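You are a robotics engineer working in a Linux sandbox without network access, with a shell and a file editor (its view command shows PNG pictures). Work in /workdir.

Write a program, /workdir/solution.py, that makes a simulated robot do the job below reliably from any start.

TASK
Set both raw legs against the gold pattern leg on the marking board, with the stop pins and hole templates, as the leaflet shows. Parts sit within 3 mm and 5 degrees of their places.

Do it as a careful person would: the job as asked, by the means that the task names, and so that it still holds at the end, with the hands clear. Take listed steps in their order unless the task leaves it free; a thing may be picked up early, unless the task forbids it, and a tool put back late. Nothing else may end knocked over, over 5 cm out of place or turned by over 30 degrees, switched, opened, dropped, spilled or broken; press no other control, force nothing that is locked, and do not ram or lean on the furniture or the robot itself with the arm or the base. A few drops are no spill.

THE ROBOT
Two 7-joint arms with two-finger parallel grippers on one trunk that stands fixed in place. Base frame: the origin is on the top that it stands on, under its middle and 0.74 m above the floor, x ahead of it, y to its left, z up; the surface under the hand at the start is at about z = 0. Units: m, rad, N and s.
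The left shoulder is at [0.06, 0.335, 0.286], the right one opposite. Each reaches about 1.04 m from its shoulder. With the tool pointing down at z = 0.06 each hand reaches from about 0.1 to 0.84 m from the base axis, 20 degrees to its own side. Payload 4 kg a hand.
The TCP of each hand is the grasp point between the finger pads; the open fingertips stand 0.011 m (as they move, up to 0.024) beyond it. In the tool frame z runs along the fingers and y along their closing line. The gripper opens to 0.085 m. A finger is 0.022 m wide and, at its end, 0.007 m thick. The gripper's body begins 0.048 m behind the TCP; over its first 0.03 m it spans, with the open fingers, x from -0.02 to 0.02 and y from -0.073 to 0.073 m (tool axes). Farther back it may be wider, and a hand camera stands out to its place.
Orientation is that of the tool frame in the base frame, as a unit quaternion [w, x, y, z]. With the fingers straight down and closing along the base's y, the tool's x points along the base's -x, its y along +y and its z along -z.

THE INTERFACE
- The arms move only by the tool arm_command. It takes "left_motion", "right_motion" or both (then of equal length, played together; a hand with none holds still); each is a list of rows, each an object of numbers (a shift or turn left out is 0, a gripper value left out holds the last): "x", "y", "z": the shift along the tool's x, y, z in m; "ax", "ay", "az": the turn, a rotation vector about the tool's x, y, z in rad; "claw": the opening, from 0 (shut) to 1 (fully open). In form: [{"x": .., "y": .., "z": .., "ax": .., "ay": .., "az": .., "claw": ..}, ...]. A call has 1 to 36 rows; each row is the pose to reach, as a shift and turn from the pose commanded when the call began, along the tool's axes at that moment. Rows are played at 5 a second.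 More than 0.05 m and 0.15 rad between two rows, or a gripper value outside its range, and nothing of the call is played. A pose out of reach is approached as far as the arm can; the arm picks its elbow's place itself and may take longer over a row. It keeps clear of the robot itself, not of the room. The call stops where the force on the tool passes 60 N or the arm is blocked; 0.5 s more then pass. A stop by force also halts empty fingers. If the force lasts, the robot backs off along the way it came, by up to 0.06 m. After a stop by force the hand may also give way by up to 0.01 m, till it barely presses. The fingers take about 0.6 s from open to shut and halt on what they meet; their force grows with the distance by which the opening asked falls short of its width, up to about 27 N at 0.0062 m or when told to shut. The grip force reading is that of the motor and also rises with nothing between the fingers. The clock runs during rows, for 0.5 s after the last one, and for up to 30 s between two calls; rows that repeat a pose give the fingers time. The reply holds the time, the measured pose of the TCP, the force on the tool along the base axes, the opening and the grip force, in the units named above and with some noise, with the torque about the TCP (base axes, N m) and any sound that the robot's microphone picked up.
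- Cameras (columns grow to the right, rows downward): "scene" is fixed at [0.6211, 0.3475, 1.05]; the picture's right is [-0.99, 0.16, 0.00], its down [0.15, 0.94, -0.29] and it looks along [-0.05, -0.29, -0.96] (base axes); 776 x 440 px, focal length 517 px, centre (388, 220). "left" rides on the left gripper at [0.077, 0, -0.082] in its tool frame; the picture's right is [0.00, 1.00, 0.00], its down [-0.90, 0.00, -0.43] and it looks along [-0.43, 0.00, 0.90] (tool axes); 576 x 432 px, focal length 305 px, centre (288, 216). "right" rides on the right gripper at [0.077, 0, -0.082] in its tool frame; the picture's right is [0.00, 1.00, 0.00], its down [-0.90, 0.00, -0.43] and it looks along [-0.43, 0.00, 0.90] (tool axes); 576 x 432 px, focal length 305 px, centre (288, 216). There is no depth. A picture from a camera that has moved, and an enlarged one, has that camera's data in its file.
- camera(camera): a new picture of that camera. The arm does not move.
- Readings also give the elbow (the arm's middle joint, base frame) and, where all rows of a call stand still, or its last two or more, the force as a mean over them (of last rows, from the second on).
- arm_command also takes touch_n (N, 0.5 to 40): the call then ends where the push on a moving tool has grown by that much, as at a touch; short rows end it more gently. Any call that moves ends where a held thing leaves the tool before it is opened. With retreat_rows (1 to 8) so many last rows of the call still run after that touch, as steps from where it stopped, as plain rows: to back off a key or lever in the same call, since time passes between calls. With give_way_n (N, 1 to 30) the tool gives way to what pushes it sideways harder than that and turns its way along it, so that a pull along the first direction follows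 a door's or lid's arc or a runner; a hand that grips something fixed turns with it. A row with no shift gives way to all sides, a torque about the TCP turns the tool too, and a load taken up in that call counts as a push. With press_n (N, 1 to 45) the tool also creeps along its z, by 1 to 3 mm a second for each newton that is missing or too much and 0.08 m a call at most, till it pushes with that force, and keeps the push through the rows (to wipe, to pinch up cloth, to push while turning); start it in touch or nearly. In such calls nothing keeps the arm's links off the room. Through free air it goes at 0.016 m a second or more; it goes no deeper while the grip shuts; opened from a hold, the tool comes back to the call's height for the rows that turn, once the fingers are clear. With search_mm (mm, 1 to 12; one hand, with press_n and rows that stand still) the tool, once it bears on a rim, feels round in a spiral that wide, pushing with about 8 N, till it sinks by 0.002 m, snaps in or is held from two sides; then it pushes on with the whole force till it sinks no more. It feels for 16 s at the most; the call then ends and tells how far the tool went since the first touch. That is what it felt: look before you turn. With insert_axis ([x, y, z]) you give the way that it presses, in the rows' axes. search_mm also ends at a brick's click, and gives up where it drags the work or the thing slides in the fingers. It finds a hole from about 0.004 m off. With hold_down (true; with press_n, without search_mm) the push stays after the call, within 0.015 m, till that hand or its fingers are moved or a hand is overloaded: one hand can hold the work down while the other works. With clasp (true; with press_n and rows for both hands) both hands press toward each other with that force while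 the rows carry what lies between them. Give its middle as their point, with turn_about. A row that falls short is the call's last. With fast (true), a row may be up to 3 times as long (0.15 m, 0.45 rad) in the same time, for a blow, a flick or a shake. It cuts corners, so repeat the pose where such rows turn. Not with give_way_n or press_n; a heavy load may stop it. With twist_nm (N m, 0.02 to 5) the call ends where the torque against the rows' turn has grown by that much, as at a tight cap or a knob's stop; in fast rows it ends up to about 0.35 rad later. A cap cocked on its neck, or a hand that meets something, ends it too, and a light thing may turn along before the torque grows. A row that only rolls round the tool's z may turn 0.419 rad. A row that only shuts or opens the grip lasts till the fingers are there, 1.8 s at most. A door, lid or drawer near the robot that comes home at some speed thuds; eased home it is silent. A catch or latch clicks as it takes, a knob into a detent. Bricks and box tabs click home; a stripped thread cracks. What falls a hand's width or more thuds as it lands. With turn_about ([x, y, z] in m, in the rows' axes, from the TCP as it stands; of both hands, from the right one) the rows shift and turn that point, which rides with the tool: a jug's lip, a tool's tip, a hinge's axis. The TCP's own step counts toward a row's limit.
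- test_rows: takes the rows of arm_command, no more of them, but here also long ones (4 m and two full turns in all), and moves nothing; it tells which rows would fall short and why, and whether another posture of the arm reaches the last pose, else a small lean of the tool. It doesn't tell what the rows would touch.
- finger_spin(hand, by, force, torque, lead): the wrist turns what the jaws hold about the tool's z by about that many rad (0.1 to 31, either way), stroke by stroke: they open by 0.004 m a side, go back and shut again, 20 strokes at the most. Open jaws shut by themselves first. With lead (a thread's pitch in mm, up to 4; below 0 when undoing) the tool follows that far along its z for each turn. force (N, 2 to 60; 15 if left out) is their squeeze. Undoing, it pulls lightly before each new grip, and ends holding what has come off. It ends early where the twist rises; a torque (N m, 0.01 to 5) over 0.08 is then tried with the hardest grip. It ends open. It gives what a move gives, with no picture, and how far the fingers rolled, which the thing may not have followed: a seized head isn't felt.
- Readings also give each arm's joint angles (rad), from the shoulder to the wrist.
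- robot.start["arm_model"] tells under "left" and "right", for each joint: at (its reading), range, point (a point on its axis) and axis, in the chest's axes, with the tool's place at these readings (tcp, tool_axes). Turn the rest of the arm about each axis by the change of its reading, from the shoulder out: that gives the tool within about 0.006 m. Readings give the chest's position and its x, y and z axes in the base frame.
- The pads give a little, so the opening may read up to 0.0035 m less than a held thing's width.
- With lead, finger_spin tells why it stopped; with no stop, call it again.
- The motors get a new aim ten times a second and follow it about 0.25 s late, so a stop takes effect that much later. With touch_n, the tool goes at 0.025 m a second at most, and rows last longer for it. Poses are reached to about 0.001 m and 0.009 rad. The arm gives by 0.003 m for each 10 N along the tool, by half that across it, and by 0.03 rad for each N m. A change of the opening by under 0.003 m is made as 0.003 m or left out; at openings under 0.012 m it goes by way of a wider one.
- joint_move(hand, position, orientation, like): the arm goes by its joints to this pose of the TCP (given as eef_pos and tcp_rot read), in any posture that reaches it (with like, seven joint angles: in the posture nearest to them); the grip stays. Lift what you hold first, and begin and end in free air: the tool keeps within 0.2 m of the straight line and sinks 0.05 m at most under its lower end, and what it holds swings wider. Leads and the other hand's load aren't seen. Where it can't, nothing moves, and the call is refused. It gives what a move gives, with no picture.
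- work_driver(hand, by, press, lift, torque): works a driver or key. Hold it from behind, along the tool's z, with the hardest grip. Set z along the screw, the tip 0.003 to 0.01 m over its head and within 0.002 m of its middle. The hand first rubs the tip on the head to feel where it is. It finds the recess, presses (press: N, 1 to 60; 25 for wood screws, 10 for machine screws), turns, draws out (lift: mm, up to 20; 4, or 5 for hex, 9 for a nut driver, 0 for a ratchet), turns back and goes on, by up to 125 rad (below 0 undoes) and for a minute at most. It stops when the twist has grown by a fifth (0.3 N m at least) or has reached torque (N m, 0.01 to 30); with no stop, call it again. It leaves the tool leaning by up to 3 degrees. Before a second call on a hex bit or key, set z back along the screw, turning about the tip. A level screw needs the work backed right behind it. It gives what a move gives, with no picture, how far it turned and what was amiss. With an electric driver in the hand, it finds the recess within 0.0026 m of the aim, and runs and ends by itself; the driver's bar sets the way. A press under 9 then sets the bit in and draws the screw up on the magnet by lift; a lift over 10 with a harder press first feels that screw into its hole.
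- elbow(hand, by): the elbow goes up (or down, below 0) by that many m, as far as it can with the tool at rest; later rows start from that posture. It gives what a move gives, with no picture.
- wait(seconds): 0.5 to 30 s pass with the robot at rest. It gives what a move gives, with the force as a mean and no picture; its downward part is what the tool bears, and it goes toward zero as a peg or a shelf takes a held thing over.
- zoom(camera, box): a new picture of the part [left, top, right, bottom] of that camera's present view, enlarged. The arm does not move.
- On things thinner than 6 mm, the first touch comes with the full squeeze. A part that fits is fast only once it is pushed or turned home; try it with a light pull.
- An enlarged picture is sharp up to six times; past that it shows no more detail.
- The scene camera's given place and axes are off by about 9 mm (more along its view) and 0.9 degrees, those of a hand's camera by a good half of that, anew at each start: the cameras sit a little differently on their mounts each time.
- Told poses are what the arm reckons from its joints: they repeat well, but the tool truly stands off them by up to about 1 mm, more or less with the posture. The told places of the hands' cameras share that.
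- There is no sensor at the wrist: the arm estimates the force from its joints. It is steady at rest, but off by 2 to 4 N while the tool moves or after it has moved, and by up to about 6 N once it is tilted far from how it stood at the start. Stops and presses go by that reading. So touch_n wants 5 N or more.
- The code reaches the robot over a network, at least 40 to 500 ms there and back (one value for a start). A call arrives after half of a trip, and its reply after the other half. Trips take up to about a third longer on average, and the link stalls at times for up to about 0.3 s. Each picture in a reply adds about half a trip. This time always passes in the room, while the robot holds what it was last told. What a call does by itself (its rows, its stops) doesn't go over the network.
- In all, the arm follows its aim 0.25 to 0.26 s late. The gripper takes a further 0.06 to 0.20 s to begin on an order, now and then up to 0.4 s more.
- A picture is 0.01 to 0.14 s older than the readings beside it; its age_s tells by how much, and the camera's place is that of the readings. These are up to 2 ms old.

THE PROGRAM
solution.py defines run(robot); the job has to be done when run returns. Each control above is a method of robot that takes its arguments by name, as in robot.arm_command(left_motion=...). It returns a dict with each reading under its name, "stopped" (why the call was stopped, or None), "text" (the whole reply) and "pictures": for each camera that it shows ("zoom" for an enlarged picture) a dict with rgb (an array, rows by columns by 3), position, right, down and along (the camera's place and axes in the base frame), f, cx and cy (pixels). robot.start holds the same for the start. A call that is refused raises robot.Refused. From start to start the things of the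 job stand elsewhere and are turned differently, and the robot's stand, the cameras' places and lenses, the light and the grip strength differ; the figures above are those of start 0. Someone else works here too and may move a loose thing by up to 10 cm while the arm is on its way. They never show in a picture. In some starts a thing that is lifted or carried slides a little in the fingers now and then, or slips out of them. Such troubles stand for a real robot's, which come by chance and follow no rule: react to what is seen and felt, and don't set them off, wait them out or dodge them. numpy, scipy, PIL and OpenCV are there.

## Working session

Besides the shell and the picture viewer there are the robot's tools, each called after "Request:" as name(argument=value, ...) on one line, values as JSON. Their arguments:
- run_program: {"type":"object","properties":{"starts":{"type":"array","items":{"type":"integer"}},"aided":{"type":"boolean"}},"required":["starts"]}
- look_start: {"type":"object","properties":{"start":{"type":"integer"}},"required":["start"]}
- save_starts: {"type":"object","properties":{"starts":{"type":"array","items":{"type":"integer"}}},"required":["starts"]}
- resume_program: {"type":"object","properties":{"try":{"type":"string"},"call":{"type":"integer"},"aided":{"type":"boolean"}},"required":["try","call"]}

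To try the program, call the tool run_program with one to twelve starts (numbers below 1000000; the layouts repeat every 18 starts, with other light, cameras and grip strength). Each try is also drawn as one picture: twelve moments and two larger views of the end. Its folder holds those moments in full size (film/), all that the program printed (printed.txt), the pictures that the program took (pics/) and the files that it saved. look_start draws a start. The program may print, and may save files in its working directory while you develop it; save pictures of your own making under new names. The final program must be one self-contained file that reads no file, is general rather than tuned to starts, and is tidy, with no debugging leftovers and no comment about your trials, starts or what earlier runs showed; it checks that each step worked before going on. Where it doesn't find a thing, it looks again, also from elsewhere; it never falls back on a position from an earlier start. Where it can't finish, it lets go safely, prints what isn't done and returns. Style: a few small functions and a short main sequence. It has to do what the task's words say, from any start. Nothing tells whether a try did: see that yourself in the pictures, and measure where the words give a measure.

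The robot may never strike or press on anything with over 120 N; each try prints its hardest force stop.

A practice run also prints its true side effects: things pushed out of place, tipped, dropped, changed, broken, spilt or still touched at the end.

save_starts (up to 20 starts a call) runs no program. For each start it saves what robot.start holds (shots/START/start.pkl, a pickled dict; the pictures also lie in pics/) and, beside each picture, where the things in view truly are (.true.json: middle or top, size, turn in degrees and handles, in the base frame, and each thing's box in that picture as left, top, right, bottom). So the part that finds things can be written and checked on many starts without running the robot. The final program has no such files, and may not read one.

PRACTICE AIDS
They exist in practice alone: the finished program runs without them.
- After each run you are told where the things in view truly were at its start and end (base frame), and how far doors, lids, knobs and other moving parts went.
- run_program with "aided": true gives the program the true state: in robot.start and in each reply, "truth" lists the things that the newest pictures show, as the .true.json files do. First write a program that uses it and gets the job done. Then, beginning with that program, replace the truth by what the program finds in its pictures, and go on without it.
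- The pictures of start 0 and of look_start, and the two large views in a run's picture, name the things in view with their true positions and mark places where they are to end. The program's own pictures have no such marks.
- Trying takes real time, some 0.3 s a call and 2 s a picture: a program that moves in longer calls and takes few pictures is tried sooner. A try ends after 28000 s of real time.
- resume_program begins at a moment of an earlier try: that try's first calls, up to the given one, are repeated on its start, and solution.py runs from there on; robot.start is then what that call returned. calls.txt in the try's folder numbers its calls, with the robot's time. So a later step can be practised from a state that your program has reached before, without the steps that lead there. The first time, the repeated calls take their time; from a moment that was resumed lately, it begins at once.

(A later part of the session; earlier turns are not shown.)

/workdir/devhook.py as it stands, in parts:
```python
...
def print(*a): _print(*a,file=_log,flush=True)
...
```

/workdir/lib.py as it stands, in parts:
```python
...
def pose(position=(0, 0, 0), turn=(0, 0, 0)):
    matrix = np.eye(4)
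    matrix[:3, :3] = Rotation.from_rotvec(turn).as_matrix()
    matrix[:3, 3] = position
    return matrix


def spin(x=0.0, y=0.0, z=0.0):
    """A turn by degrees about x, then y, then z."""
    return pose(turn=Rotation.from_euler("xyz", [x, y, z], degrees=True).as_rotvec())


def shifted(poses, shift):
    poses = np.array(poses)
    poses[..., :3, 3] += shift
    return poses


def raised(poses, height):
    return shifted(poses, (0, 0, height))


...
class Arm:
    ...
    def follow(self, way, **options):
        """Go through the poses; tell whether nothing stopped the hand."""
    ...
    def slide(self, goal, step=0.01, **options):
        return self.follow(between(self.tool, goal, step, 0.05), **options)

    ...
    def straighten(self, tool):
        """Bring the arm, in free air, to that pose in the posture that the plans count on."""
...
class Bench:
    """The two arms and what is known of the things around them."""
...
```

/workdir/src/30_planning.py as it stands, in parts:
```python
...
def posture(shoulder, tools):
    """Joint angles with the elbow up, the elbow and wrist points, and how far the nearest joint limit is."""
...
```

```bash
cd /workdir && cat src/50_arm.py src/60_bench.py; ls src; cat build.sh mk.sh devhook.py exp_survey.py ed.py dev.py
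```

```text
# ---------------------------------------------------------------- one arm

class Arm:
    def __init__(self, robot, side):
        self.robot, self.side = robot, side
        points = np.array(robot.start["arm_model"][side]["point"]) + robot.start["chest position"]
        self.shoulder = np.r_[points[0, :2], points[1, 2]]
        self.mount, self.wood = np.eye(4), wood_tone(robot.start["pictures"][side]["rgb"])
        self.board_views, self.parked = [], False
        self.read(robot.start)

    def read(self, reply):
        """Take in the readings; tell whether the call ran to its end."""
        turn = Rotation.from_quat(np.roll(reply[f"{self.side}_tcp_rot"], -1)).as_rotvec()
        self.tool = pose(reply[f"{self.side}_eef_pos"], turn)
        self.gap, self.elbow = reply[f"{self.side}_finger_gap"], np.array(reply[f"{self.side}_elbow"])
        return not reply.get("stopped")

    def follow(self, way, **options):
        """Go through the poses; tell whether nothing stopped the hand."""
        self.parked = False
        for first in range(0, len(way), 22):
            steps = inv(self.tool) @ way[first:first + 22]
            rows = [dict(zip(("x", "y", "z", "ax", "ay", "az"), map(float, np.r_[step[:3, 3], turn_of(step)])))
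                    for step in steps]
            if not self.read(self.robot.arm_command(**{f"{self.side}_motion": rows}, **options)):
                return False
        return True

    def slide(self, goal, step=0.01, **options):
        return self.follow(between(self.tool, goal, step, 0.05), **options)

    def set_gap(self, gap):
        rows = [{"claw": float(np.clip(gap / 0.085, 0, 1))}] * 3
        self.read(self.robot.arm_command(**{f"{self.side}_motion": rows}))

    def straighten(self, tool):
        """Bring the arm, in free air, to that pose in the posture that the plans count on."""
        signs = (-1, 1, 1, 1, 1, 1, 1) if self.side == "left" else (1, 1, -1, 1, -1, 1, -1)
        like = posture(self.shoulder, tool[None])[0][0] * signs
        turn = np.roll(Rotation.from_matrix(tool[:3, :3]).as_quat(), 1)
        with suppress(self.robot.Refused):
            self.read(self.robot.joint_move(hand=self.side, position=tool[:3, 3].tolist(),
                                            orientation=turn.tolist(), like=like.tolist()))

    def body(self):
        """The arm where it is now, as something for the other arm to keep clear of."""
        wrist = apply(self.tool, (0, 0, -WRIST_TO_TCP))[0]
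        cube = box(*[(-0.05, 0.05)] * 3)
        links = [np.vstack([a + cube, b + cube]) for a, b in [(self.shoulder, self.elbow), (self.elbow, wrist)]]
        hand = apply(self.tool, box((-0.05, 0.1), (-0.075, 0.075), (-0.36, 0.025)))
        return Thing(Kind("arm", Shape([piece / MM for piece in links + [hand]], bit=1000)), np.eye(4))

    def view_of(self, picture):
        return View(picture, self.mount, self.wood, Thing(hand_in_view(round(self.gap, 3)), self.tool))

    def picture(self):
        return self.view_of(self.robot.camera(camera=self.side)["pictures"][self.side])

    def close_up(self, view, points):
        """An enlarged picture of those points of the view."""
        pixels = view.pixels(points).clip(0, view.size)
        low, high = pixels.min(0), pixels.max(0)
        half = view.size / 2 * np.clip(((high - low + 16) / view.size).max(), 1 / 6, 1)
        middle = ((low + high) / 2).clip(half, view.size - half)
        frame = np.r_[middle - half, middle + half].round().astype(int).tolist()
        return self.view_of(self.robot.zoom(camera=self.side, box=frame)["pictures"]["zoom"])


# ---------------------------------------------------------------- finding things

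WANTED = {LEAFLET: 1, GOLD: 1, RAW: 2, BLOCK: 1, TEMPLATE: 2, PIN: 2}
SURE = 0.45


def outline_box(thing, spare=0.0):
    corners = apply(thing.pose, thing.kind.shape.corners)
    return np.vstack([corners - spare, corners + spare * np.array([1, 1, 0]), corners + (spare, -spare, 0),
                      corners + (-spare, spare, 0)])


class Bench:
    """The two arms and what is known of the things around them."""

    def __init__(self, robot):
        self.arms = [Arm(robot, "left"), Arm(robot, "right")]
        self.things = [Thing(STAND, np.eye(4))]
        self.board = None
        self.seated = {}

    def besides(self, *things):
        return [thing for thing in self.things if thing not in things]

    def other(self, arm):
        return self.arms[arm is self.arms[0]]

    def travel(self, arm, goal, held=None):
        """Move the hand, with what it holds, clear of everything."""
        load = held and Thing(held.kind, inv(arm.tool) @ held.pose)
        things = self.besides(held) + [self.other(arm).body()]
        way = find_way(arm.shoulder, arm.tool, goal, arm.gap, things, load)
        if way is None:
            raise Trouble("there is no free way")
        arrived = arm.follow(way[:0:-2][::-1])
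        if held:
            held.pose = arm.tool @ load.pose
        if not arrived or difference(arm.tool, goal)[0] > 0.01:
            raise Trouble("the arm did not get there")
        if not held and goal[2, 3] > 0.33 and norm(arm.elbow - posture(arm.shoulder, goal[None])[1]) > 0.04:
            arm.straighten(goal)

    def park(self, arm):
        """Fold the arm up, as far to its own side as there is room."""
        if not arm.parked:
            headings = np.sign(arm.shoulder[1]) * np.arange(90, -31, -15)
            tools = np.array([pose(arm.shoulder) @ spin(z=turn) @ pose((0.2, 0, 0.17)) @ spin(x=180) for turn in headings])
            self.travel(arm, tools[np.isfinite(effort(arm.shoulder, tools, 0.085, self.things)).argmax()])
            arm.parked = True

    def look_at(self, point, arms=None, side=None, height=0.43):
        """Bring a camera to that height over the point, if wished from that side; return its arm."""
        turns = np.array([spin(180, tilt, yaw) for tilt, yaw in product(range(-30, 61, 15), range(0, 360, 20))])
        cameras = turns @ CAMERA
        sights = cameras[:, :3, 2]
        lengths = height / -np.minimum(sights[:, 2], -0.1)
        tools = shifted(turns, point - lengths[:, None] * sights - cameras[:, :3, 3])
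        wish = unit(np.r_[(0, 0) if side is None else -0.6 * np.array([np.cos(side), np.sin(side)]), -1])
        best = []
        for arm in arms or self.arms:
            costs = effort(arm.shoulder, tools, 0.085, self.things) + 3 * norm(sights - wish, axis=1)
            costs += norm(tools[:, :3, 3] - arm.shoulder, axis=1) + 0.15 * norm(turn_of(inv(arm.tool) @ tools), axis=1)
            best.append((costs.min(), arm, tools[costs.argmin()]))
        cost, arm, tool = min(best, key=lambda entry: entry[0])
        if np.isinf(cost):
            raise Trouble("no camera gets a view")
        if self.board:
            self.park(self.other(arm))
        self.travel(arm, tool)
        return arm

    def identify(self, arm, view, kind, spot, rests):
        """The thing of that kind near the spot, or None."""
        reach = 0.012 + kind.shape.radius / 3
        guess = Thing(kind, pose(spot * (1, 1, 0)))
        close = arm.close_up(view, outline_box(guess, reach + 0.01))
        candidates, step = search(close, kind, rests, spot, reach, self.things)
        fitted = [refine([close], thing, self.things, RESTING if self.board else UNSURE, step) for thing in candidates]
        marks = [quality(close, thing, self.things) * self.has_room(thing) for thing in fitted]
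        return fitted[np.argmax(marks)] if marks and max(marks) > SURE else None

    def has_room(self, thing):
        points = apply(thing.pose, thing.kind.shape.skin)
        others = [other for other in self.things if (thing.kind, other.kind) != (PIN, BLOCK) and other.kind is not WALL]
        return all(other.kind.shape.distance(apply(inv(other.pose), points)).min() > -4 * MM for other in others)

    def missing(self, kind):
        return WANTED[kind] - sum(thing.kind is kind for thing in self.things)

    def detect(self, arm, centre):
        """Add the missing things that the arm's camera shows around the centre."""
        view = arm.picture()
        for kind in filter(self.missing, WANTED):
            places = [(spot, kind.rests) for spot in spots(view, kind, centre, 0.4, self.things) if self.on_bench(kind, spot)]
            if kind is PIN:
                places = [(hole, [pose((0, 0, 0.008))]) for block in self.things if block.kind is BLOCK
                          for hole in apply(block.pose, [(-0.025, 0, 0.03), (0.025, 0, 0.03)])] + places
            for spot, rests in places[:7]:
                if self.missing(kind) and view.shows(spot[None], self.things)[0]:
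                    thing = self.identify(arm, view, kind, spot, rests)
                    if thing and all(norm(thing.middle - other.middle) > 0.012 for other in self.things):
                        self.things.append(thing)

    def on_bench(self, kind, spot):
        x, y, _ = apply(inv(self.board.pose), spot)[0]
        return (0.15 < x < 0.45 if kind is LEAFLET else -0.33 < x < 0.3) and abs(y) < 0.58

    def find_board(self):
        for arm in self.arms:
            arm.slide(raised(arm.tool, max(0.37 - arm.tool[2, 3], 0)), 0.025)
            arm.straighten(pose(arm.tool[:3, 3]) @ spin(x=180))
        arm = self.arms[0]
        for x, y in [(0.38, 0.0), (0.45, 0.1), (0.3, 0.2), (0.35, -0.1)]:
            view = self.look_at(np.array([x, y, 0]), [arm], side=np.pi / 2).picture()
            for spot in spots(view, BOARD, np.array([0.4, 0, 0]), 0.5, self.things)[:2]:
                self.board = self.identify(arm, view, BOARD, spot, BOARD.rests)
                if self.board:
                    self.board.pose = pose(self.board.pose[:3, 3] * (1, 1, 0), turn_of(self.board.pose) * (0, 0, 1))
                    shoulders = apply(inv(self.board.pose), [arm.shoulder for arm in self.arms])
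                    wall = self.board.pose @ pose((max(0.42, shoulders[:, 0].max() + 0.13), 0, 0))
                    self.things += [self.board, Thing(WALL, wall)]
                    return
        raise Trouble("the marking board is not to be seen")

    def calibrate(self, arm, height):
        """Learn from pictures of the board, taken from two sides, how the camera sits on the hand."""
        views, first = arm.board_views, self.board.pose
        toward = np.arctan2(*(arm.shoulder - self.board.middle)[1::-1])
        for side in (-1.4, 1.4):
            self.look_at(self.board.middle, [arm], toward + side, height)
            views.append(arm.close_up(arm.picture(), outline_box(self.board, 0.01)))

        def scene(x):
            for view in views:
                view.pose = view.told @ arm.mount @ pose(x[:3], x[3:6])
            return [(view, Thing(BOARD, first @ pose((x[6], x[7], 0), (0, 0, x[8])))) for view in views]

        x = fit(scene, [0.004, 0.004, 0.007, 0.01, 0.01, 0.01, 0.01, 0.01, 0.02], self.besides(self.board), 8 * MM)
        self.board.pose = scene(x)[0][1].pose
        arm.mount = inv(views[0].told) @ views[0].pose

    def survey(self):
        """Look over the bench, from ever other sides, until every thing is found."""
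        for turn, (x, y) in enumerate(2 * [(0.15, 0), (0, -0.3), (0, 0.3), (-0.15, -0.2), (0.05, -0.45), (-0.1, 0.2), (0.1, 0.4)]):
            if not any(map(self.missing, WANTED)):
                return
            centre = apply(self.board.pose, (x, y, 0))[0]
            with suppress(Trouble):
                self.detect(self.look_at(centre, side=None if turn < 3 else RANDOM.uniform(0, 7)), centre)
10_geometry.py
20_things.py
30_planning.py
40_vision.py
50_arm.py
60_bench.py
#!/bin/bash
cd /workdir; cat src/*.py > lib.py
#!/bin/bash
cd /workdir; ./build.sh; cat lib.py devhook.py $1 > solution.py; python3 -c "import solution"


# ==== DEV
import pickle as _pk, time as _time
_log=open("log.txt","w") if __name__!="solution" else None
_print=print
def print(*a): _print(*a,file=_log,flush=True)
_n=[0]; _G=[0]
_hv=hand_in_view
def hand_in_view(g): _G[0]=g; return _hv(g)
_vi=View.__init__
def _init(self,picture,mount,wood,hand):
    _vi(self,picture,mount,wood,hand); _n[0]+=1; self.n=_n[0]; self.rgb=picture['rgb']
    cv2.imwrite('p%03d.jpg'%self.n,picture['rgb'][:,:,::-1],[1,93])
    _pk.dump(dict(pic={k:v for k,v in picture.items() if k!='rgb'},mount=mount,wood=wood,tool=hand.pose,gap=_G[0],things=[(t.kind.name,t.pose) for t in _B[0].things] if _B else []),open('p%03d.pk'%self.n,'wb'))
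View.__init__=_init
_B=[]
_bi=Bench.__init__
def _binit(self,robot): _bi(self,robot); _B.append(self)
Bench.__init__=_binit
def _desc(th):
    p=th.pose; return '%s %s yaw %.1f tilt %.1f'%(th.kind.name,(th.middle*1000).round(1),np.degrees(np.arctan2(p[1,0],p[0,0])),np.degrees(np.arccos(min(1,p[2,2]))))
_q=quality; _Q=[]
def quality(view,thing,things):
    q=_q(view,thing,things); _Q.append((q,view.n,thing)); return q
_id=Bench.identify
def _ident(self,arm,view,kind,spot,rests):
    _Q.clear(); r=_id(self,arm,view,kind,spot,rests)
    b=max(_Q,key=lambda e:e[0]) if _Q else None
    print('  identify',kind.name,(spot*1000).round(),'p%d/%d'%(view.n,_n[0]),'OK' if r else 'no',b and ('%.2f'%b[0],_desc(b[2])),np.round(sorted([e[0] for e in _Q])[::-1],2)); return r
Bench.identify=_ident
_tr=Bench.travel
def _travel(self,arm,goal,held=None):
    t=_time.process_time()
    try: _tr(self,arm,goal,held)
    except Trouble as e: print('  travel trouble',arm.side,e,(goal[:3,3]*1000).round(),(arm.tool[:3,3]*1000).round(),arm.last.get('stopped')); raise
    print('  travel',arm.side,(goal[:3,3]*1000).round(),'tilt %.0f'%np.degrees(np.arccos(min(1,-goal[2,2]))),'err %.1fmm %.1fmrad'%tuple(np.array(difference(arm.tool,goal))*1000),'elbow %.0f'%(1000*norm(arm.elbow-posture(arm.shoulder,arm.tool[None])[1][0])),'t',arm.last['time'],'cpu %.1f'%(_time.process_time()-t))
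Bench.travel=_travel
_rd=Arm.read
def _read(self,reply): self.last=reply; return _rd(self,reply)
Arm.read=_read
_cal=Bench.calibrate
def _calib(self,arm,h):
    _cal(self,arm,h); print('calib',arm.side,(arm.mount[:3,3]*1000).round(1),(turn_of(arm.mount)*1000).round(1),_desc(self.board),'wood',arm.wood.round(2))
Bench.calibrate=_calib
np.set_printoptions(precision=3,suppress=True,linewidth=200)

def run(robot):
  try:
    bench=Bench(robot)
    bench.find_board()
    for arm in bench.arms: bench.calibrate(arm,0.43)
    bench.survey()
    for arm in bench.arms[::-1]: bench.calibrate(arm,0.16)
    for t in bench.things[1:]: print('FOUND',_desc(t))
  except Exception as e:
    import traceback; print(traceback.format_exc()); _print('EXC',repr(e))
import glob
def sub(a,b,n=1):
    hits=[f for f in sorted(glob.glob('/workdir/src/*.py')) if a in open(f).read()]
    assert len(hits)==1,(hits,a)
    s=open(hits[0]).read(); assert s.count(a)==n,(s.count(a),a); open(hits[0],'w').write(s.replace(a,b))
def cut(a,z,b):
    """replace from a up to (not including) z"""
    hits=[f for f in sorted(glob.glob('/workdir/src/*.py')) if a in open(f).read()]
    assert len(hits)==1,(hits,a)
    s=open(hits[0]).read(); assert s.count(a)==1; i=s.index(a); j=s.index(z,i+1) if z else len(s); open(hits[0],'w').write(s[:i]+b+s[j:])
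from lib import *
import lib,pickle,glob,time,json
from mont import mont
np.set_printoptions(precision=3,suppress=True,linewidth=170)
def load(f): return pickle.load(open(f,'rb'))
def draw(view,rgb,things,others=(),col=(0,255,0),scale=1):
    im=np.ascontiguousarray(rgb[:,:,::-1]); im=cv2.resize(im,None,fx=scale,fy=scale,interpolation=cv2.INTER_CUBIC)
    for th in things:
        b=view.outline(th,list(others)); s=th.kind.shape
        if not len(b): continue
        e=(view.pixels(apply(th.pose,s.at[b]+0.6*s.half[b]*[[[-1]],[[1]]]))+.5)*scale-.5
        for p,q in zip(*e): cv2.line(im,tuple((p*16).astype(int)),tuple((q*16).astype(int)),col,1,cv2.LINE_AA,4)
    return im
def txt(im,t): cv2.putText(im,t,(4,16),0,0.55,(0,0,0),3); cv2.putText(im,t,(4,16),0,0.55,(0,255,255),1); return im
def desc(th):
    p=th.pose; return '%s %s yaw %.1f tilt %.1f'%(th.kind.name,(th.middle*1000).round(1),np.degrees(np.arctan2(p[1,0],p[0,0])),np.degrees(np.arccos(min(1,p[2,2]))))
KINDS={k.name:k for k in (GOLD,RAW,PIN,TEMPLATE,BLOCK,LEAFLET,BOARD,WALL,STAND)}
def rec(run,n):
    d=glob.glob('runs/%s*'%run)[0]; r=load('%s/p%03d.pk'%(d,n)); p=r['pic']; p['rgb']=cv2.imread('%s/p%03d.jpg'%(d,n))[:,:,::-1]
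    v=View(p,r['mount'],r['wood'],Thing(hand_in_view(r['gap']),r['tool'])); v.rgb=p['rgb']
    return v,[Thing(KINDS[k],P) for k,P in r['things']]
```

```bash
cd /workdir && cat lay.py tplan.py t3.py kin.py; ls; ls runs | tail -30; python3 lay.py | head -150
```

```text
import json,glob,pickle,numpy as np
def things(s):
    out=[]
    for k in [d for d in glob.glob('shots/*') if int(d.split('/')[1])%18==s]:
        for f in glob.glob(k+'/pics/*.true.json'):
            for t in json.load(open(f))['things']:
                if not any(o['name']==t['name'] and np.linalg.norm(np.subtract(o['centre'],t['centre']))<0.012 for o in out): out.append(t)
    return sorted(out,key=lambda t:t['name'])
if __name__=='__main__':
    for s in range(18):
        print(s,' | '.join('%s %d,%d,%d y%d%s'%(t['name'].split()[-1][:4] if 'leg' not in t['name'] else t['name'][:3],*(np.array(t['centre'])*1000).round(),t['yaw'],' t%d'%t['tilt'] if t['tilt'] else '') for t in things(s)))
    st=pickle.load(open('shots/0/start.pkl','rb')); print(st['arm_model'])
    for s in range(18):
        st=pickle.load(open(f'shots/{s}/start.pkl','rb')); print(s,st['left_eef_pos'],st['left_joint angles'],st['right_eef_pos'],st['right_joint angles'])
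import time,sys
from lib import *
import lay
KINDS={k.name:k for k in (GOLD,RAW,PIN,TEMPLATE,BLOCK,LEAFLET)}
def from_truth(t):
    k=KINDS[t['name']]; c=np.array(t['centre'])
    if k is LEAFLET: return Thing(k,pose(np.r_[c[:2],0])@spin(z=t['yaw']+90))
    R=spin(z=t['yaw'])@spin(y=t['tilt']); 
    h={GOLD:.089,RAW:.089,PIN:.028,TEMPLATE:.011,BLOCK:.011}[k]
    return Thing(k,pose(c)@R@pose((0,0,-h)))
class A:
    def __init__(s,n,y): s.name=n; s.shoulder=np.array([.06,y,.286])
arms=[A('left',.33),A('right',-.33)]
import pickle,cv2
BD={6:(.2924,-.1478),9:(.35,.011),11:(.283,-.24),15:(.344,-.243),0:(.556,.005),5:(.508,-.043)}
def board_of(s):
    if s in BD: return pose(np.r_[BD[s],0])@spin(z=-90 if s in(0,5) else 0)
    st=pickle.load(open(f'shots/{s}/start.pkl','rb')); p=st['pictures']['scene']
    im=np.log(p['rgb'].astype('f4')+8); a=im[...,0]-im[...,2]
    m=(cv2.GaussianBlur(a,(0,0),1)<-0.25).astype('u1'); n,l,stt,c=cv2.connectedComponentsWithStats(m); k=1+stt[1:,4].argmax()
    v,u=np.nonzero(l==k); d=np.outer((u-p['cx'])/p['f'],p['right'])+np.outer((v-p['cy'])/p['f'],p['down'])+p['along']
    X=p['position']+d*((0.016-p['position'][2])/d[:,2:]); lo,hi=np.percentile(X,[0.3,99.7],axis=0)
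    return pose(np.r_[(lo+hi)[:2]/2,0])@spin(z=-90 if s in(0,5) else 0)
if __name__=='__main__':
  for s in map(int,sys.argv[1:]) if sys.argv[1:] else range(18):
    parts=[from_truth(t) for t in lay.things(s)]
    board=Thing(BOARD,board_of(s)); fixed=[board,Thing(WALL,board.pose@pose((0.46 if s in (0,5) else 0.42,0,0))),Thing(STAND,np.eye(4))]
    print('== layout',s,board.pose[:2,3].round(3))
    done=[]
    for st in STEPS:
        c=[p for p in parts if p.kind is st.kind and p not in done]
        if not c: continue
        th=min(c,key=lambda p:norm(p.middle-board.middle)); done.append(th)
        others=fixed+[p for p in parts if p is not th]; goal=board.pose@st.place
        for k in range(3):
            t=time.time(); ms=moves(arms,th,goal,others,th.kind.lean); direct=bool(ms)
            if not ms: ms=detours(arms,th,goal,others,board)
            t1=time.time()
            if not ms: print('  ',st.name,'NONE',th.pose[:3,3]); break
            for i,m in enumerate(ms[:6]):
                hover=shifted(raised(m.goal,th.kind.sink+.01),board.pose[:3,:3]@st.away*0.012*direct)
                way=find_way(m.arm.shoulder,raised(th.pose@m.grip.pose,LIFT),hover@m.grip.pose,m.grip.width,others,Thing(th.kind,inv(m.grip.pose)))
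                if way is not None: break
            tl=lambda T:round(np.degrees(np.arccos(min(1,-T[2,2]))))
            print('   %-20s %s %-5s n=%d i=%d cost %.1f tilt %d/%d w%d'%(st.name,'direct' if direct else 'detour',m.arm.name,len(ms),i,m.cost,tl(th.pose@m.grip.pose),tl(m.goal@m.grip.pose),m.grip.width*1000),'way',None if way is None else (len(way),int(1000*(way[:,2,3].max()-way[0,2,3]))),'t %.1f %.1f'%(t1-t,time.time()-t1))
            th.pose=m.goal
            if direct: break
from dev import *
out=[]
for run,n,kind,spot in [('012_start9',24,PIN,(284,-309,15)),('012_start16',35,PIN,(232,-239,15)),('012_start9',34,TEMPLATE,(295,-351,11)),('012_start5',15,RAW,(751,21,15)),('012_start5',32,PIN,(467,155,15)),('012_start5',25,GOLD,(273,-128,15)),('012_start16',12,LEAFLET,(651,-76,15)),('012_start16',25,PIN,(471,-303,15)),('012_start9',20,BLOCK,(308,-263,11))]:
    v,th=rec(run,n); reach=0.012+kind.shape.radius/3
    c,step=search(v,kind,kind.rests,np.array(spot)*MM,reach,th)
    r=[refine([v],x,th,RESTING,step) for x in c]; q=[quality(v,x,th) for x in r]
    b=r[int(np.argmax(q))]; print(desc(b),np.array(q))
    out.append(txt(draw(v,v.rgb,[b],th),'%.2f'%max(q)))
mont('v/a.png',out,3)
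class Kin:
    def __init__(s,start,name):
        m=start['arm_model'][name]
        s.q0=np.array(m['at']); s.lim=np.array(m['range'])
        c=np.array(start['chest position'])
        s.pt=np.array(m['point'])+c; s.ax=np.array(m['axis']); s.ax/=np.linalg.norm(s.ax,axis=1)[:,None]
        s.tcp=np.array(m['tcp'])+c; s.R0=Rot.from_matrix(np.array(m['tool_axes']).T).as_matrix()
    def fk(s,q):
        R=np.eye(3); t=np.zeros(3); P=[];A=[]
        Rs=Rot.from_rotvec(s.ax*(q-s.q0)[:,None]).as_matrix()
        for i in range(7):
            P.append(R@s.pt[i]+t); A.append(R@s.ax[i])
            t=t+R@(s.pt[i]-Rs[i]@s.pt[i]); R=R@Rs[i]
        return R@s.tcp+t,R@s.R0,np.array(P),np.array(A)
    def ik(s,p,R,q,w=None,it=60):
        q=np.array(q,float)
        w=np.ones(7) if w is None else w
        for _ in range(it):
            pp,RR,P,A=s.fk(q)
            e=np.r_[p-pp,0.3*Rot.from_matrix(R@RR.T).as_rotvec()]
            if np.linalg.norm(e)<1e-4: return q
            J=np.vstack([np.cross(A,pp-P).T,0.3*A.T])*w
            dq=w*(J.T@np.linalg.solve(J@J.T+1e-4*np.eye(6),e))
            q+=dq*min(1,0.4/np.abs(dq).max())
        return None
aik.py
base.py
build.sh
col.py
colstat.py
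dev.py
devhook.py
dims.py
dims2.py
ed.py
exp_survey.py
kin.py
lay.py
lib.py
meas.py
mk.sh
mont.py
o1.py
o2.py
o3.py
o4.py
o5.py
pics
runs
sheet.py
shots
solution.py
src
start0
t.py
t1.py
t2.py
t3.py
tplan.py
v
x7.npy
x7b.npy
002_start1
003_start7
005_start7
006_start7
007_start7
008_start7
009_start7
010_start0
010_start7
011_start0
011_start11
011_start15
011_start5
011_start6
011_start9
012_start11
012_start15
012_start16
012_start5
012_start6
012_start9
0 gol 347,-120,89 y76 | temp 368,289,11 y71 | temp 204,74,11 y-106 | leaf 589,-311,133 y178 | bloc 320,70,11 y180 | raw 805,-60,89 y178 | raw 965,-93,89 y-127 | pin 444,151,28 y-88 | pin 332,189,28 y48
1 gol 392,-224,89 y179 | temp 286,-369,11 y123 | temp 436,-322,11 y-48 | leaf 613,134,133 y-84 | bloc 280,-230,11 y-90 | raw 274,261,89 y173 | raw 427,309,89 y174 | pin 109,-84,28 y-47 | pin 121,-234,28 y68
2 gol 425,-398,89 y-138 | temp 416,-517,11 y36 | leaf 609,-179,133 y-89 | raw 415,-5,89 y-145 | raw 265,247,89 y74 | pin 180,-426,28 y-127 | pin 369,-530,28 y33
3 gol 411,-384,89 y-86 | temp 177,-359,11 y99 | temp 273,-494,11 y52 | leaf 610,-88,133 y-103 | bloc 280,-330,11 y-90 | raw 199,149,89 y107 | pin 194,-216,28 y-51 | pin 258,-432,28 y-59
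4 gol 438,-398,89 y-65 | temp 138,-455,11 y-76 | temp 470,-534,11 y-41 | leaf 652,-138,133 y-94 | bloc 280,-380,11 y-90 | raw 351,70,89 y-108 | raw 493,194,89 y-88 | pin 347,-342,28 y120 | pin 219,-359,28 y149
5 gol 278,-124,89 y-22 | temp 118,-45,11 y-76 | temp 146,72,11 y147 | leaf 563,-319,133 y-176 | bloc 270,20,11 y180 | raw 760,17,89 y-84 | raw 887,-171,89 y-132 | pin 468,156,28 y-106 | pin 331,188,28 y89
6 gol 432,-350,89 y-18 | temp 191,-445,11 y170 | temp 374,-560,11 y110 | leaf 608,-146,133 y-90 | bloc 327,-416,11 y-97 | raw 177,60,89 y14 | raw 391,143,89 y38 | pin 245,-439,28 y159 | pin 324,-441,36 y-97
7 gol 434,-224,89 y14 | temp 139,-434,11 y23 | temp 304,-445,11 y-24 | leaf 609,-33,133 y-90 | bloc 230,-280,11 y-90 | raw 397,175,89 y-163 | raw 400,337,89 y89 | pin 154,-279,28 y-127 | pin 250,-189,28 y111
8 gol 500,-335,89 y-104 | temp 307,-408,11 y52 | temp 354,-299,11 y58 | leaf 635,-28,133 y-94 | bloc 280,-280,11 y-90 | raw 350,182,89 y-41 | raw 458,403,89 y-23 | pin 345,-201,28 y133 | pin 373,-245,28 y178
9 gol 445,-246,89 y171 | temp 286,-358,11 y-62 | temp 486,-363,11 y28 | leaf 652,6,133 y-86 | bloc 308,-227,11 y-98 | raw 303,221,89 y-94 | raw 498,332,89 y-64 | pin 166,-187,28 y-57 | pin 278,-314,8 y-11 t90
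10 gol 461,-115,89 y-141 | temp 397,-242,11 y-83 | temp 326,-301,11 y179 | leaf 648,151,133 y-89 | bloc 280,-130,11 y-90 | raw 447,359,89 y76 | raw 188,417,89 y130 | pin 231,-95,28 y-113 | pin 91,-171,28 y-142
11 gol 414,-449,89 y141 | temp 53,-487,11 y114 | temp 434,-567,11 y81 | leaf 548,-131,133 y-91 | bloc 230,-480,11 y-90 | raw 295,-35,89 y-95 | raw 303,248,89 y94 | pin 291,-437,28 y93 | pin 144,-362,28 y101
12 gol 418,-201,89 y-141 | temp 131,-290,11 y10 | temp 361,-357,11 y124 | leaf 659,30,133 y-90 | bloc 280,-230,11 y-90 | raw 481,199,89 y-111 | raw 306,430,89 y14 | pin 188,-77,28 y83 | pin 122,-169,28 y-2
13 gol 446,-395,89 y-18 | temp 337,-535,11 y-46 | temp 515,-491,11 y75 | leaf 643,-77,133 y-89 | bloc 280,-430,11 y-90 | raw 455,21,89 y-70 | raw 273,63,89 y-176 | pin 305,-350,28 y76 | pin 331,-406,28 y-11
14 gol 453,-378,89 y125 | temp 355,-564,11 y-70 | temp 243,-398,11 y5 | leaf 659,-127,133 y-89 | bloc 178,-366,11 y-104 | raw 443,87,89 y-170 | raw 420,258,89 y-115 | pin 277,-337,28 y119 | pin 172,-390,36 y-104
15 gol 397,-445,89 y100 | temp 466,-537,11 y124 | temp 467,-641,11 y-112 | leaf 596,-242,133 y-90 | bloc 163,-394,11 y-92 | raw 341,22,89 y78 | raw 419,194,89 y72 | pin 192,-306,8 y175 t90 | pin 243,-436,28 y-98
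16 gol 446,-352,89 y157 | temp 416,-493,11 y44 | temp 315,-569,11 y153 | leaf 653,-87,133 y-91 | bloc 161,-242,11 y-79 | raw 344,110,89 y-106 | raw 307,303,89 y127 | pin 342,-318,28 y-93 | pin 222,-233,8 y-77 t90
17 gol 464,-408,89 y-52 | temp 172,-563,11 y176 | temp 480,-517,11 y-27 | leaf 656,-86,133 y-93 | bloc 268,-408,11 y-121 | raw 255,7,89 y-159 | raw 445,210,89 y-16 | pin 367,-384,28 y104 | pin 307,-459,8 y-123 t90
{'left': {'at': [-0.06056, 0.38101, -0.71419, 1.61478, 0.26005, 1.24302, 2.43962], 'range': [[-3.05433, 3.05433], [-2.19911, 2.19911], [-3.05433, 3.05433], [0.03491, 2.53073], [-3.05433, 3.05433], [-2.04204, 2.04204], [-3.05433, 3.05433]], 'point': [[0.06, 0.33, -0.1283], [0.0597, 0.3354, 0.0], [0.1374, 0.3465, 0.1953], [0.2119, 0.3461, 0.3922], [0.3589, 0.2136, 0.3267], [0.4354, 0.1487, 0.2927], [0.4353, 0.1485, 0.1252]], 'axis': [[0.0, 0.0, -1.0], [-0.0605, 0.9982, 0.0], [0.3711, 0.0225, 0.9283], [0.5612, 0.791, -0.2435], [0.7228, -0.6118, -0.3215], [0.646, 0.7633, -0.0001], [0.0003, -0.0004, -1.0]], 'slides': [False, False, False, False, False, False, False], 'tcp': [0.4354, 0.1484, -0.0168], 'tool_axes': [[-1.0, 0.0003, -0.0003], [0.0003, 1.0, -0.0004], [0.0003, -0.0004, -1.0]]}, 'right': {'at': [-0.122, 0.36547, -0.72326, 1.70519, 0.26023, 1.16955, 2.46964], 'range': [[-3.05433, 3.05433], [-2.19911, 2.19911], [-3.05433, 3.05433], [0.03491, 2.53073], [-3.05433, 3.05433], [-2.04204, 2.04204], [-3.05433, 3.05433]], 'point': [[0.06, -0.33, -0.1283], [0.0593, -0.3353, 0.0], [0.1332, -0.3508, 0.1965], [0.2045, -0.3547, 0.3945], [0.3514, -0.2302, 0.3146], [0.4277, -0.1694, 0.2733], [0.4276, -0.1693, 0.1058]], 'axis': [[0.0, 0.0, 1.0], [0.1217, 0.9926, 0.0], [-0.3547, 0.0435, -0.934], [-0.5224, 0.8193, 0.2365], [-0.721, -0.5724, 0.3906], [-0.6219, 0.7831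, -0.0003], [-0.0002, 0.0002, 1.0]], 'slides': [False, False, False, False, False, False, False], 'tcp': [0.4276, -0.1694, -0.0362], 'tool_axes': [[-1.0, 0.0007, -0.0002], [0.0007, 1.0, -0.0002], [0.0002, -0.0002, -1.0]]}}
0 [0.4356, 0.1482, 0.2688] [-0.061, 0.38, -0.714, 1.614, 0.26, 1.243, 2.44] [0.4277, -0.1696, 0.2495] [-0.122, 0.365, -0.723, 1.705, 0.26, 1.169, 2.47]
1 [0.4489, 0.0989, 0.2879] [0.178, 0.415, -0.534, 1.459, 0.213, 1.326, 2.416] [0.482, -0.2516, 0.3194] [-0.572, 0.6, -1.325, 1.449, 0.581, 1.532, 2.414]
2 [0.3721, -0.0551, 0.3399] [0.878, 0.447, -0.016, 1.175, 0.007, 1.52, 2.25] [0.0645, -0.8006, 0.2488] [-1.499, 0.429, 0.096, 1.497, -0.042, 1.215, -1.539]
3 [0.5406, -0.0505, 0.3266] [0.595, 0.826, -0.267, 0.56, 0.199, 1.772, 2.402] [0.4577, -0.5984, 0.2915] [-0.276, 0.442, 0.504, 1.382, -0.213, 1.368, -2.36]
4 [0.3757, -0.0158, 0.3486] [0.597, 0.403, -0.374, 1.246, 0.143, 1.518, 2.194] [0.4112, -0.5547, 0.2769] [-0.211, 0.3, 0.483, 1.628, -0.147, 1.248, -2.419]
5 [0.4227, 0.1811, 0.2673] [-0.122, 0.312, -0.668, 1.695, 0.204, 1.208, 2.541] [0.4736, -0.2666, 0.2545] [-0.489, 0.471, -0.946, 1.635, 0.4, 1.243, 2.606]
6 [0.3742, -0.0404, 0.2592] [0.66, 0.483, -0.325, 1.408, 0.155, 1.276, 2.143] [0.431, -0.6162, 0.3139] [-0.387, 0.398, 0.421, 1.361, -0.161, 1.417, -2.339]
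7 [0.5399, 0.0612, 0.2843] [0.3, 0.641, -0.426, 1.08, 0.251, 1.468, 2.466] [0.4833, -0.5439, 0.2975] [0.0, 0.464, 0.75, 1.393, -0.314, 1.407, -2.393]
8 [0.539, 0.0686, 0.3057] [0.302, 0.618, -0.4, 1.045, 0.225, 1.517, 2.496] [0.5479, -0.4754, 0.2631] [0.197, 0.606, 0.874, 1.344, -0.461, 1.398, -2.477]
9 [0.448, 0.1035, 0.2994] [0.133, 0.41, -0.592, 1.44, 0.23, 1.361, 2.407] [0.3672, -0.2764, 0.349] [2.018, -0.524, 1.237, 1.751, 0.494, 1.576, 2.32]
10 [0.5194, 0.2694, 0.3004] [-0.546, 0.712, -1.326, 1.377, 0.686, 1.564, 2.426] [0.4381, -0.1394, 0.3041] [0.002, 0.356, -0.656, 1.513, 0.22, 1.347, 2.463]
11 [0.4526, -0.0786, 0.3455] [0.867, 0.649, 0.161, 0.815, -0.098, 1.686, 2.391] [0.4239, -0.6161, 0.2903] [-0.487, 0.386, 0.272, 1.438, -0.103, 1.332, -2.379]
12 [0.448, 0.1041, 0.2612] [0.15, 0.431, -0.555, 1.531, 0.234, 1.246, 2.402] [0.4101, -0.2088, 0.337] [-0.576, 0.37, -1.267, 1.578, 0.356, 1.454, 2.423]
13 [0.4516, -0.085, 0.2752] [0.899, 0.661, 0.185, 1.019, -0.113, 1.47, 2.402] [0.4111, -0.5692, 0.2842] [-0.291, 0.309, 0.421, 1.585, -0.131, 1.276, -2.409]
14 [0.4526, -0.0813, 0.3073] [0.881, 0.648, 0.169, 0.941, -0.101, 1.56, 2.396] [0.4116, -0.5145, 0.305] [0.054, 0.25, 0.696, 1.628, -0.164, 1.323, -2.473]
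15 [0.3729, -0.046, 0.3437] [0.916, 0.429, 0.07, 1.19, -0.03, 1.525, 2.292] [0.4377, -0.612, 0.2772] [-0.421, 0.417, 0.337, 1.442, -0.138, 1.306, -2.375]
16 [0.3752, -0.0321, 0.2648] [0.649, 0.463, -0.318, 1.421, 0.147, 1.279, 2.164] [0.3998, -0.429, 0.3161] [0.859, 0.384, 1.581, 1.733, -0.386, 1.424, -2.361]
17 [0.5378, -0.0772, 0.285] [0.539, 0.906, -0.623, 0.614, 0.483, 1.709, 2.257] [0.4903, -0.5707, 0.2647] [-0.175, 0.499, 0.55, 1.395, -0.262, 1.319, -2.407]
```

View /workdir/start0/pics/000_scene.png

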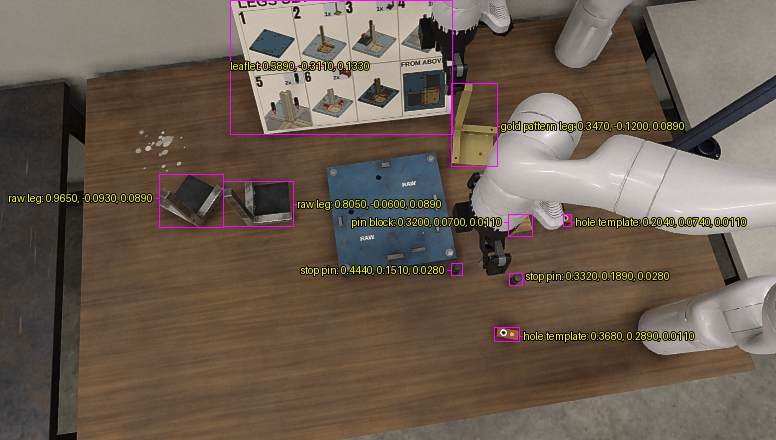

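```bash
cd /workdir && grep -h "travel\|calib" runs/012_start9/log.txt runs/012_start5/log.txt runs/012_start11/log.txt | head -80; head -30 runs/012_start9/calls.txt | cut -c1-300; ls runs/012_start9 | head -20
```

```text
  travel left [402. 126. 348.] tilt 0 err 0.2mm 8.3mrad elbow 6 t 23.3 cpu 0.2
  travel right [  60. -530.  456.] tilt 0 err 0.4mm 5.3mrad elbow 12 t 34.2 cpu 0.3
  travel left [412. 118. 361.] tilt 0 err 0.6mm 4.5mrad elbow 3 t 35.7 cpu 0.1
  travel left [228. -37. 361.] tilt 0 err 0.2mm 5.2mrad elbow 9 t 47.5 cpu 0.5
calib left [-0.4  5.1 -3.9] [ 0.2 -3.3 -0.9] marking board [345.2   4.1  13. ] yaw -0.2 tilt 0.0 wood [4.33 0.23 0.25]
  travel left [ 60. 530. 456.] tilt 0 err 0.6mm 4.7mrad elbow 9 t 62.3 cpu 0.4
  travel right [225.  48. 361.] tilt 0 err 0.3mm 5.2mrad elbow 10 t 76.5 cpu 0.5
  travel right [ 409. -107.  361.] tilt 0 err 0.3mm 2.0mrad elbow 5 t 88.7 cpu 0.4
calib right [-0.1  2.1  0.9] [-5.2 -1.5  0.4] marking board [344.7   6.9  13. ] yaw -0.0 tilt 0.0 wood [4.57 0.12 0.21]
  travel right [439.  27. 320.] tilt 30 err 0.7mm 2.2mrad elbow 16 t 92.1 cpu 0.1
  travel right [ 315. -242.  320.] tilt 30 err 1.3mm 6.4mrad elbow 6 t 119.3 cpu 0.1
  travel right [  60. -530.  456.] tilt 0 err 0.4mm 5.3mrad elbow 10 t 140.9 cpu 0.5
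  travel left [315. 255. 320.] tilt 30 err 2.3mm 5.3mrad elbow 302 t 146.6 cpu 0.5
  travel left [ 60. 530. 456.] tilt 0 err 0.2mm 6.3mrad elbow 27 t 156.9 cpu 0.6
  travel right [345.   7.  91.] tilt 0 err 0.9mm 4.5mrad elbow 174 t 168.1 cpu 0.9
  travel right [344.   7.  91.] tilt 0 err 0.6mm 4.4mrad elbow 17 t 177.0 cpu 0.1
calib right [-0.   2.3 -2. ] [-4.2 -2.2  1.1] marking board [344.8   6.2  13. ] yaw -0.1 tilt 0.0 wood [4.57 0.12 0.21]
  travel right [  60. -530.  456.] tilt 0 err 0.2mm 6.3mrad elbow 10 t 193.3 cpu 1.0
  travel left [344.   6.  91.] tilt 0 err 1.6mm 7.4mrad elbow 103 t 203.2 cpu 0.8
  travel left [345.   6.  91.] tilt 0 err 0.7mm 2.4mrad elbow 306 t 212.2 cpu 0.1
calib left [-1.1  4.9 -5.5] [-0.3 -1.8 -5.2] marking board [345.   4.  13.] yaw 0.1 tilt 0.0 wood [4.33 0.23 0.25]
  travel left [402. 126. 348.] tilt 0 err 0.5mm 4.3mrad elbow 1 t 24.9 cpu 0.2
  travel right [ 253. -382.  456.] tilt 0 err 1.4mm 6.7mrad elbow 30 t 29.5 cpu 0.2
  travel left [531.  82. 361.] tilt 0 err 0.3mm 5.1mrad elbow 7 t 31.5 cpu 0.2
  travel left [388. -88. 361.] tilt 0 err 0.4mm 4.7mrad elbow 10 t 43.2 cpu 0.4
calib left [-0.4  0.1 -5.5] [-5.5 -6.1 -2.4] marking board [506.1 -45.2  13. ] yaw -89.5 tilt 0.0 wood [4.71 0.19 0.29]
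  travel left [ 60. 530. 456.] tilt 0 err 0.5mm 3.2mrad elbow 10 t 57.7 cpu 0.4
  travel right [408.  37. 361.] tilt 0 err 0.5mm 3.1mrad elbow 10 t 65.8 cpu 0.4
  travel right [ 528. -171.  361.] tilt 0 err 0.4mm 3.3mrad elbow 3 t 77.2 cpu 0.4
calib right [-3.8 -5.1 -2.9] [-4.   9.4  8.1] marking board [506.8 -44.6  13. ] yaw -89.9 tilt 0.0 wood [4.41 0.19 0.27]
  travel right [ 477. -143.  320.] tilt 30 err 0.4mm 5.1mrad elbow 5 t 79.7 cpu 0.2
  travel right [147. -45. 320.] tilt 30 err 1.0mm 6.5mrad elbow 8 t 95.8 cpu 0.1
  travel right [507. -45.  91.] tilt 0 err 0.5mm 5.1mrad elbow 55 t 114.6 cpu 0.6
  travel right [506. -44.  91.] tilt 0 err 0.3mm 3.3mrad elbow 88 t 123.8 cpu 0.9
calib right [-2.6 -3.8 -5.9] [-0.7  6.8 12.3] marking board [506.2 -45.   13. ] yaw -90.2 tilt 0.0 wood [4.41 0.19 0.27]
  travel right [ 253. -382.  456.] tilt 0 err 0.4mm 6.7mrad elbow 8 t 134.3 cpu 0.6
  travel left [506. -46.  91.] tilt 0 err 1.0mm 5.2mrad elbow 93 t 146.1 cpu 0.9
  travel left [507. -45.  91.] tilt 0 err 1.0mm 7.5mrad elbow 214 t 154.9 cpu 0.9
calib left [ 0.6  0.3 -8.3] [-5.  -8.6  2.3] marking board [505.3 -45.1  13. ] yaw -89.8 tilt 0.0 wood [4.71 0.19 0.29]
  travel left [402. 126. 348.] tilt 0 err 0.7mm 2.9mrad elbow 14 t 25.5 cpu 0.2
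  travel right [  60. -530.  456.] tilt 0 err 0.7mm 6.3mrad elbow 10 t 33.7 cpu 0.3
  travel left [ 385. -151.  361.] tilt 0 err 0.3mm 4.5mrad elbow 2 t 37.2 cpu 0.3
  travel trouble left there is no free way [ 159. -233.  361.] [ 385. -150.  361.] None
    for arm in bench.arms: bench.calibrate(arm,0.43)
  File "solution.py", line 934, in _calib
    _cal(self,arm,h); print('calib',arm.side,(arm.mount[:3,3]*1000).round(1),(turn_of(arm.mount)*1000).round(1),_desc(self.board),'wood',arm.wood.round(2))
  File "solution.py", line 871, in calibrate
    self.travel(arm, tool)
  File "solution.py", line 925, in _travel
  File "solution.py", line 775, in travel
1 1.3 s arm_command
2 10.8 s joint_move
3 11.8 s arm_command
4 19.9 s joint_move
5 23.3 s arm_command
6 23.6 s camera
7 24.0 s zoom
8 30.1 s arm_command
9 34.2 s joint_move
10 35.7 s arm_command
11 36.0 s camera
12 36.5 s zoom
13 42.3 s arm_command
14 45.1 s arm_command
15 47.5 s joint_move
16 47.8 s camera
17 48.2 s zoom
18 54.1 s arm_command
19 58.3 s arm_command
20 62.3 s joint_move
21 68.1 s arm_command
22 72.5 s arm_command
23 76.5 s joint_move
24 76.8 s camera
25 77.2 s zoom
26 83.0 s arm_command
27 85.9 s arm_command
28 88.7 s joint_move
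29 89.0 s camera
30 89.4 s zoom
calls.txt
film
film.png
log.txt
p001.jpg
p001.pk
p002.jpg
p002.pk
p003.jpg
p003.pk
p004.jpg
p004.pk
p005.jpg
p005.pk
p006.jpg
p006.pk
p007.jpg
p007.pk
p008.jpg
p008.pk
```

```bash
cd /workdir && cat > exp_ik.py <<'EOF'

def run(robot):
    bench=Bench(robot); L=[]
    def log(arm,tag):
        q=np.array(arm.last[arm.side+'_joint angles']); p=posture(arm.shoulder,arm.tool[None])
        L.append((arm.side,tag,q,arm.tool.copy(),arm.elbow))
        print(tag,q,'model',p[0][0].round(2),'elbow',(1000*(arm.elbow-p[1][0])).round(),arm.last['time'])
    arm=bench.arms[0]
    arm.slide(raised(arm.tool,0.1),0.025)
    T=pose((0.5,0.33,0.35))@spin(x=180)
    arm.straighten(T); log(arm,'start')
    for k in range(7):
        arm.follow([arm.tool@spin(z=6.9*i) for i in (1,2,3,3)]); log(arm,'roll+')
    for k in range(14):
        arm.follow([arm.tool@spin(z=-6.9*i) for i in (1,2,3,3)]); log(arm,'roll-')
    for k in range(7):
        arm.follow([arm.tool@spin(z=6.9*i) for i in (1,2,3,3)]); log(arm,'roll+')
    arm.straighten(T); log(arm,'start')
    for k in range(6):
        arm.follow([shifted(arm.tool,(0,-0.02*i,0)) for i in (1,2,3,3)]); log(arm,'y-')
    for k in range(6):
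        arm.follow([shifted(arm.tool,(0,0.02*i,0)) for i in (1,2,3,3)]); log(arm,'y+')
    for k in range(4):
        arm.follow([arm.tool@spin(x=4*i) for i in (1,2,3,3)]); log(arm,'tiltx')
    for k in range(4):
        arm.follow([arm.tool@spin(x=-4*i) for i in (1,2,3,3)]); log(arm,'tiltx-')
    for k in range(4):
        arm.follow([arm.tool for i in (1,2,3,3)]); log(arm,'rest')
    _pk.dump((L,{k:v for k,v in robot.start.items() if k!='pictures'}),open('ik.pk','wb'))
EOF
./mk.sh exp_ik.py
```

```text
(no output)
```

Request:
run_program(starts=[7])

```text
start 7: the program ran to its end; ended at 83 s after 55 calls; force stops 0; side effects: none; picture: runs/013_start7/film.png
truly, at the start (base frame, m): gold pattern leg middle [0.434, -0.224, 0.089], turned 14.0 degrees; raw leg middle [0.397, 0.175, 0.089], turned -163.0 degrees; stop pin middle [0.25, -0.189, 0.028], turned 111.0 degrees; hole template middle [0.139, -0.434, 0.011], turned 23.0 degrees; raw leg middle [0.4, 0.337, 0.089], turned 89.0 degrees; stop pin middle [0.154, -0.279, 0.028], turned -127.0 degrees; hole template middle [0.304, -0.445, 0.011], turned -24.0 degrees; leaflet middle [0.61, -0.033, 0.133], turned -90.0 degrees
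truly, at the end (base frame, m): gold pattern leg middle [0.434, -0.224, 0.089], turned 14.0 degrees; raw leg middle [0.397, 0.175, 0.089], turned -163.0 degrees; stop pin middle [0.25, -0.189, 0.028], turned 111.0 degrees; hole template middle [0.139, -0.434, 0.011], turned 23.0 degrees; raw leg middle [0.4, 0.337, 0.089], turned 89.0 degrees; stop pin middle [0.154, -0.279, 0.028], turned -127.0 degrees; hole template middle [0.304, -0.445, 0.011], turned -24.0 degrees
```

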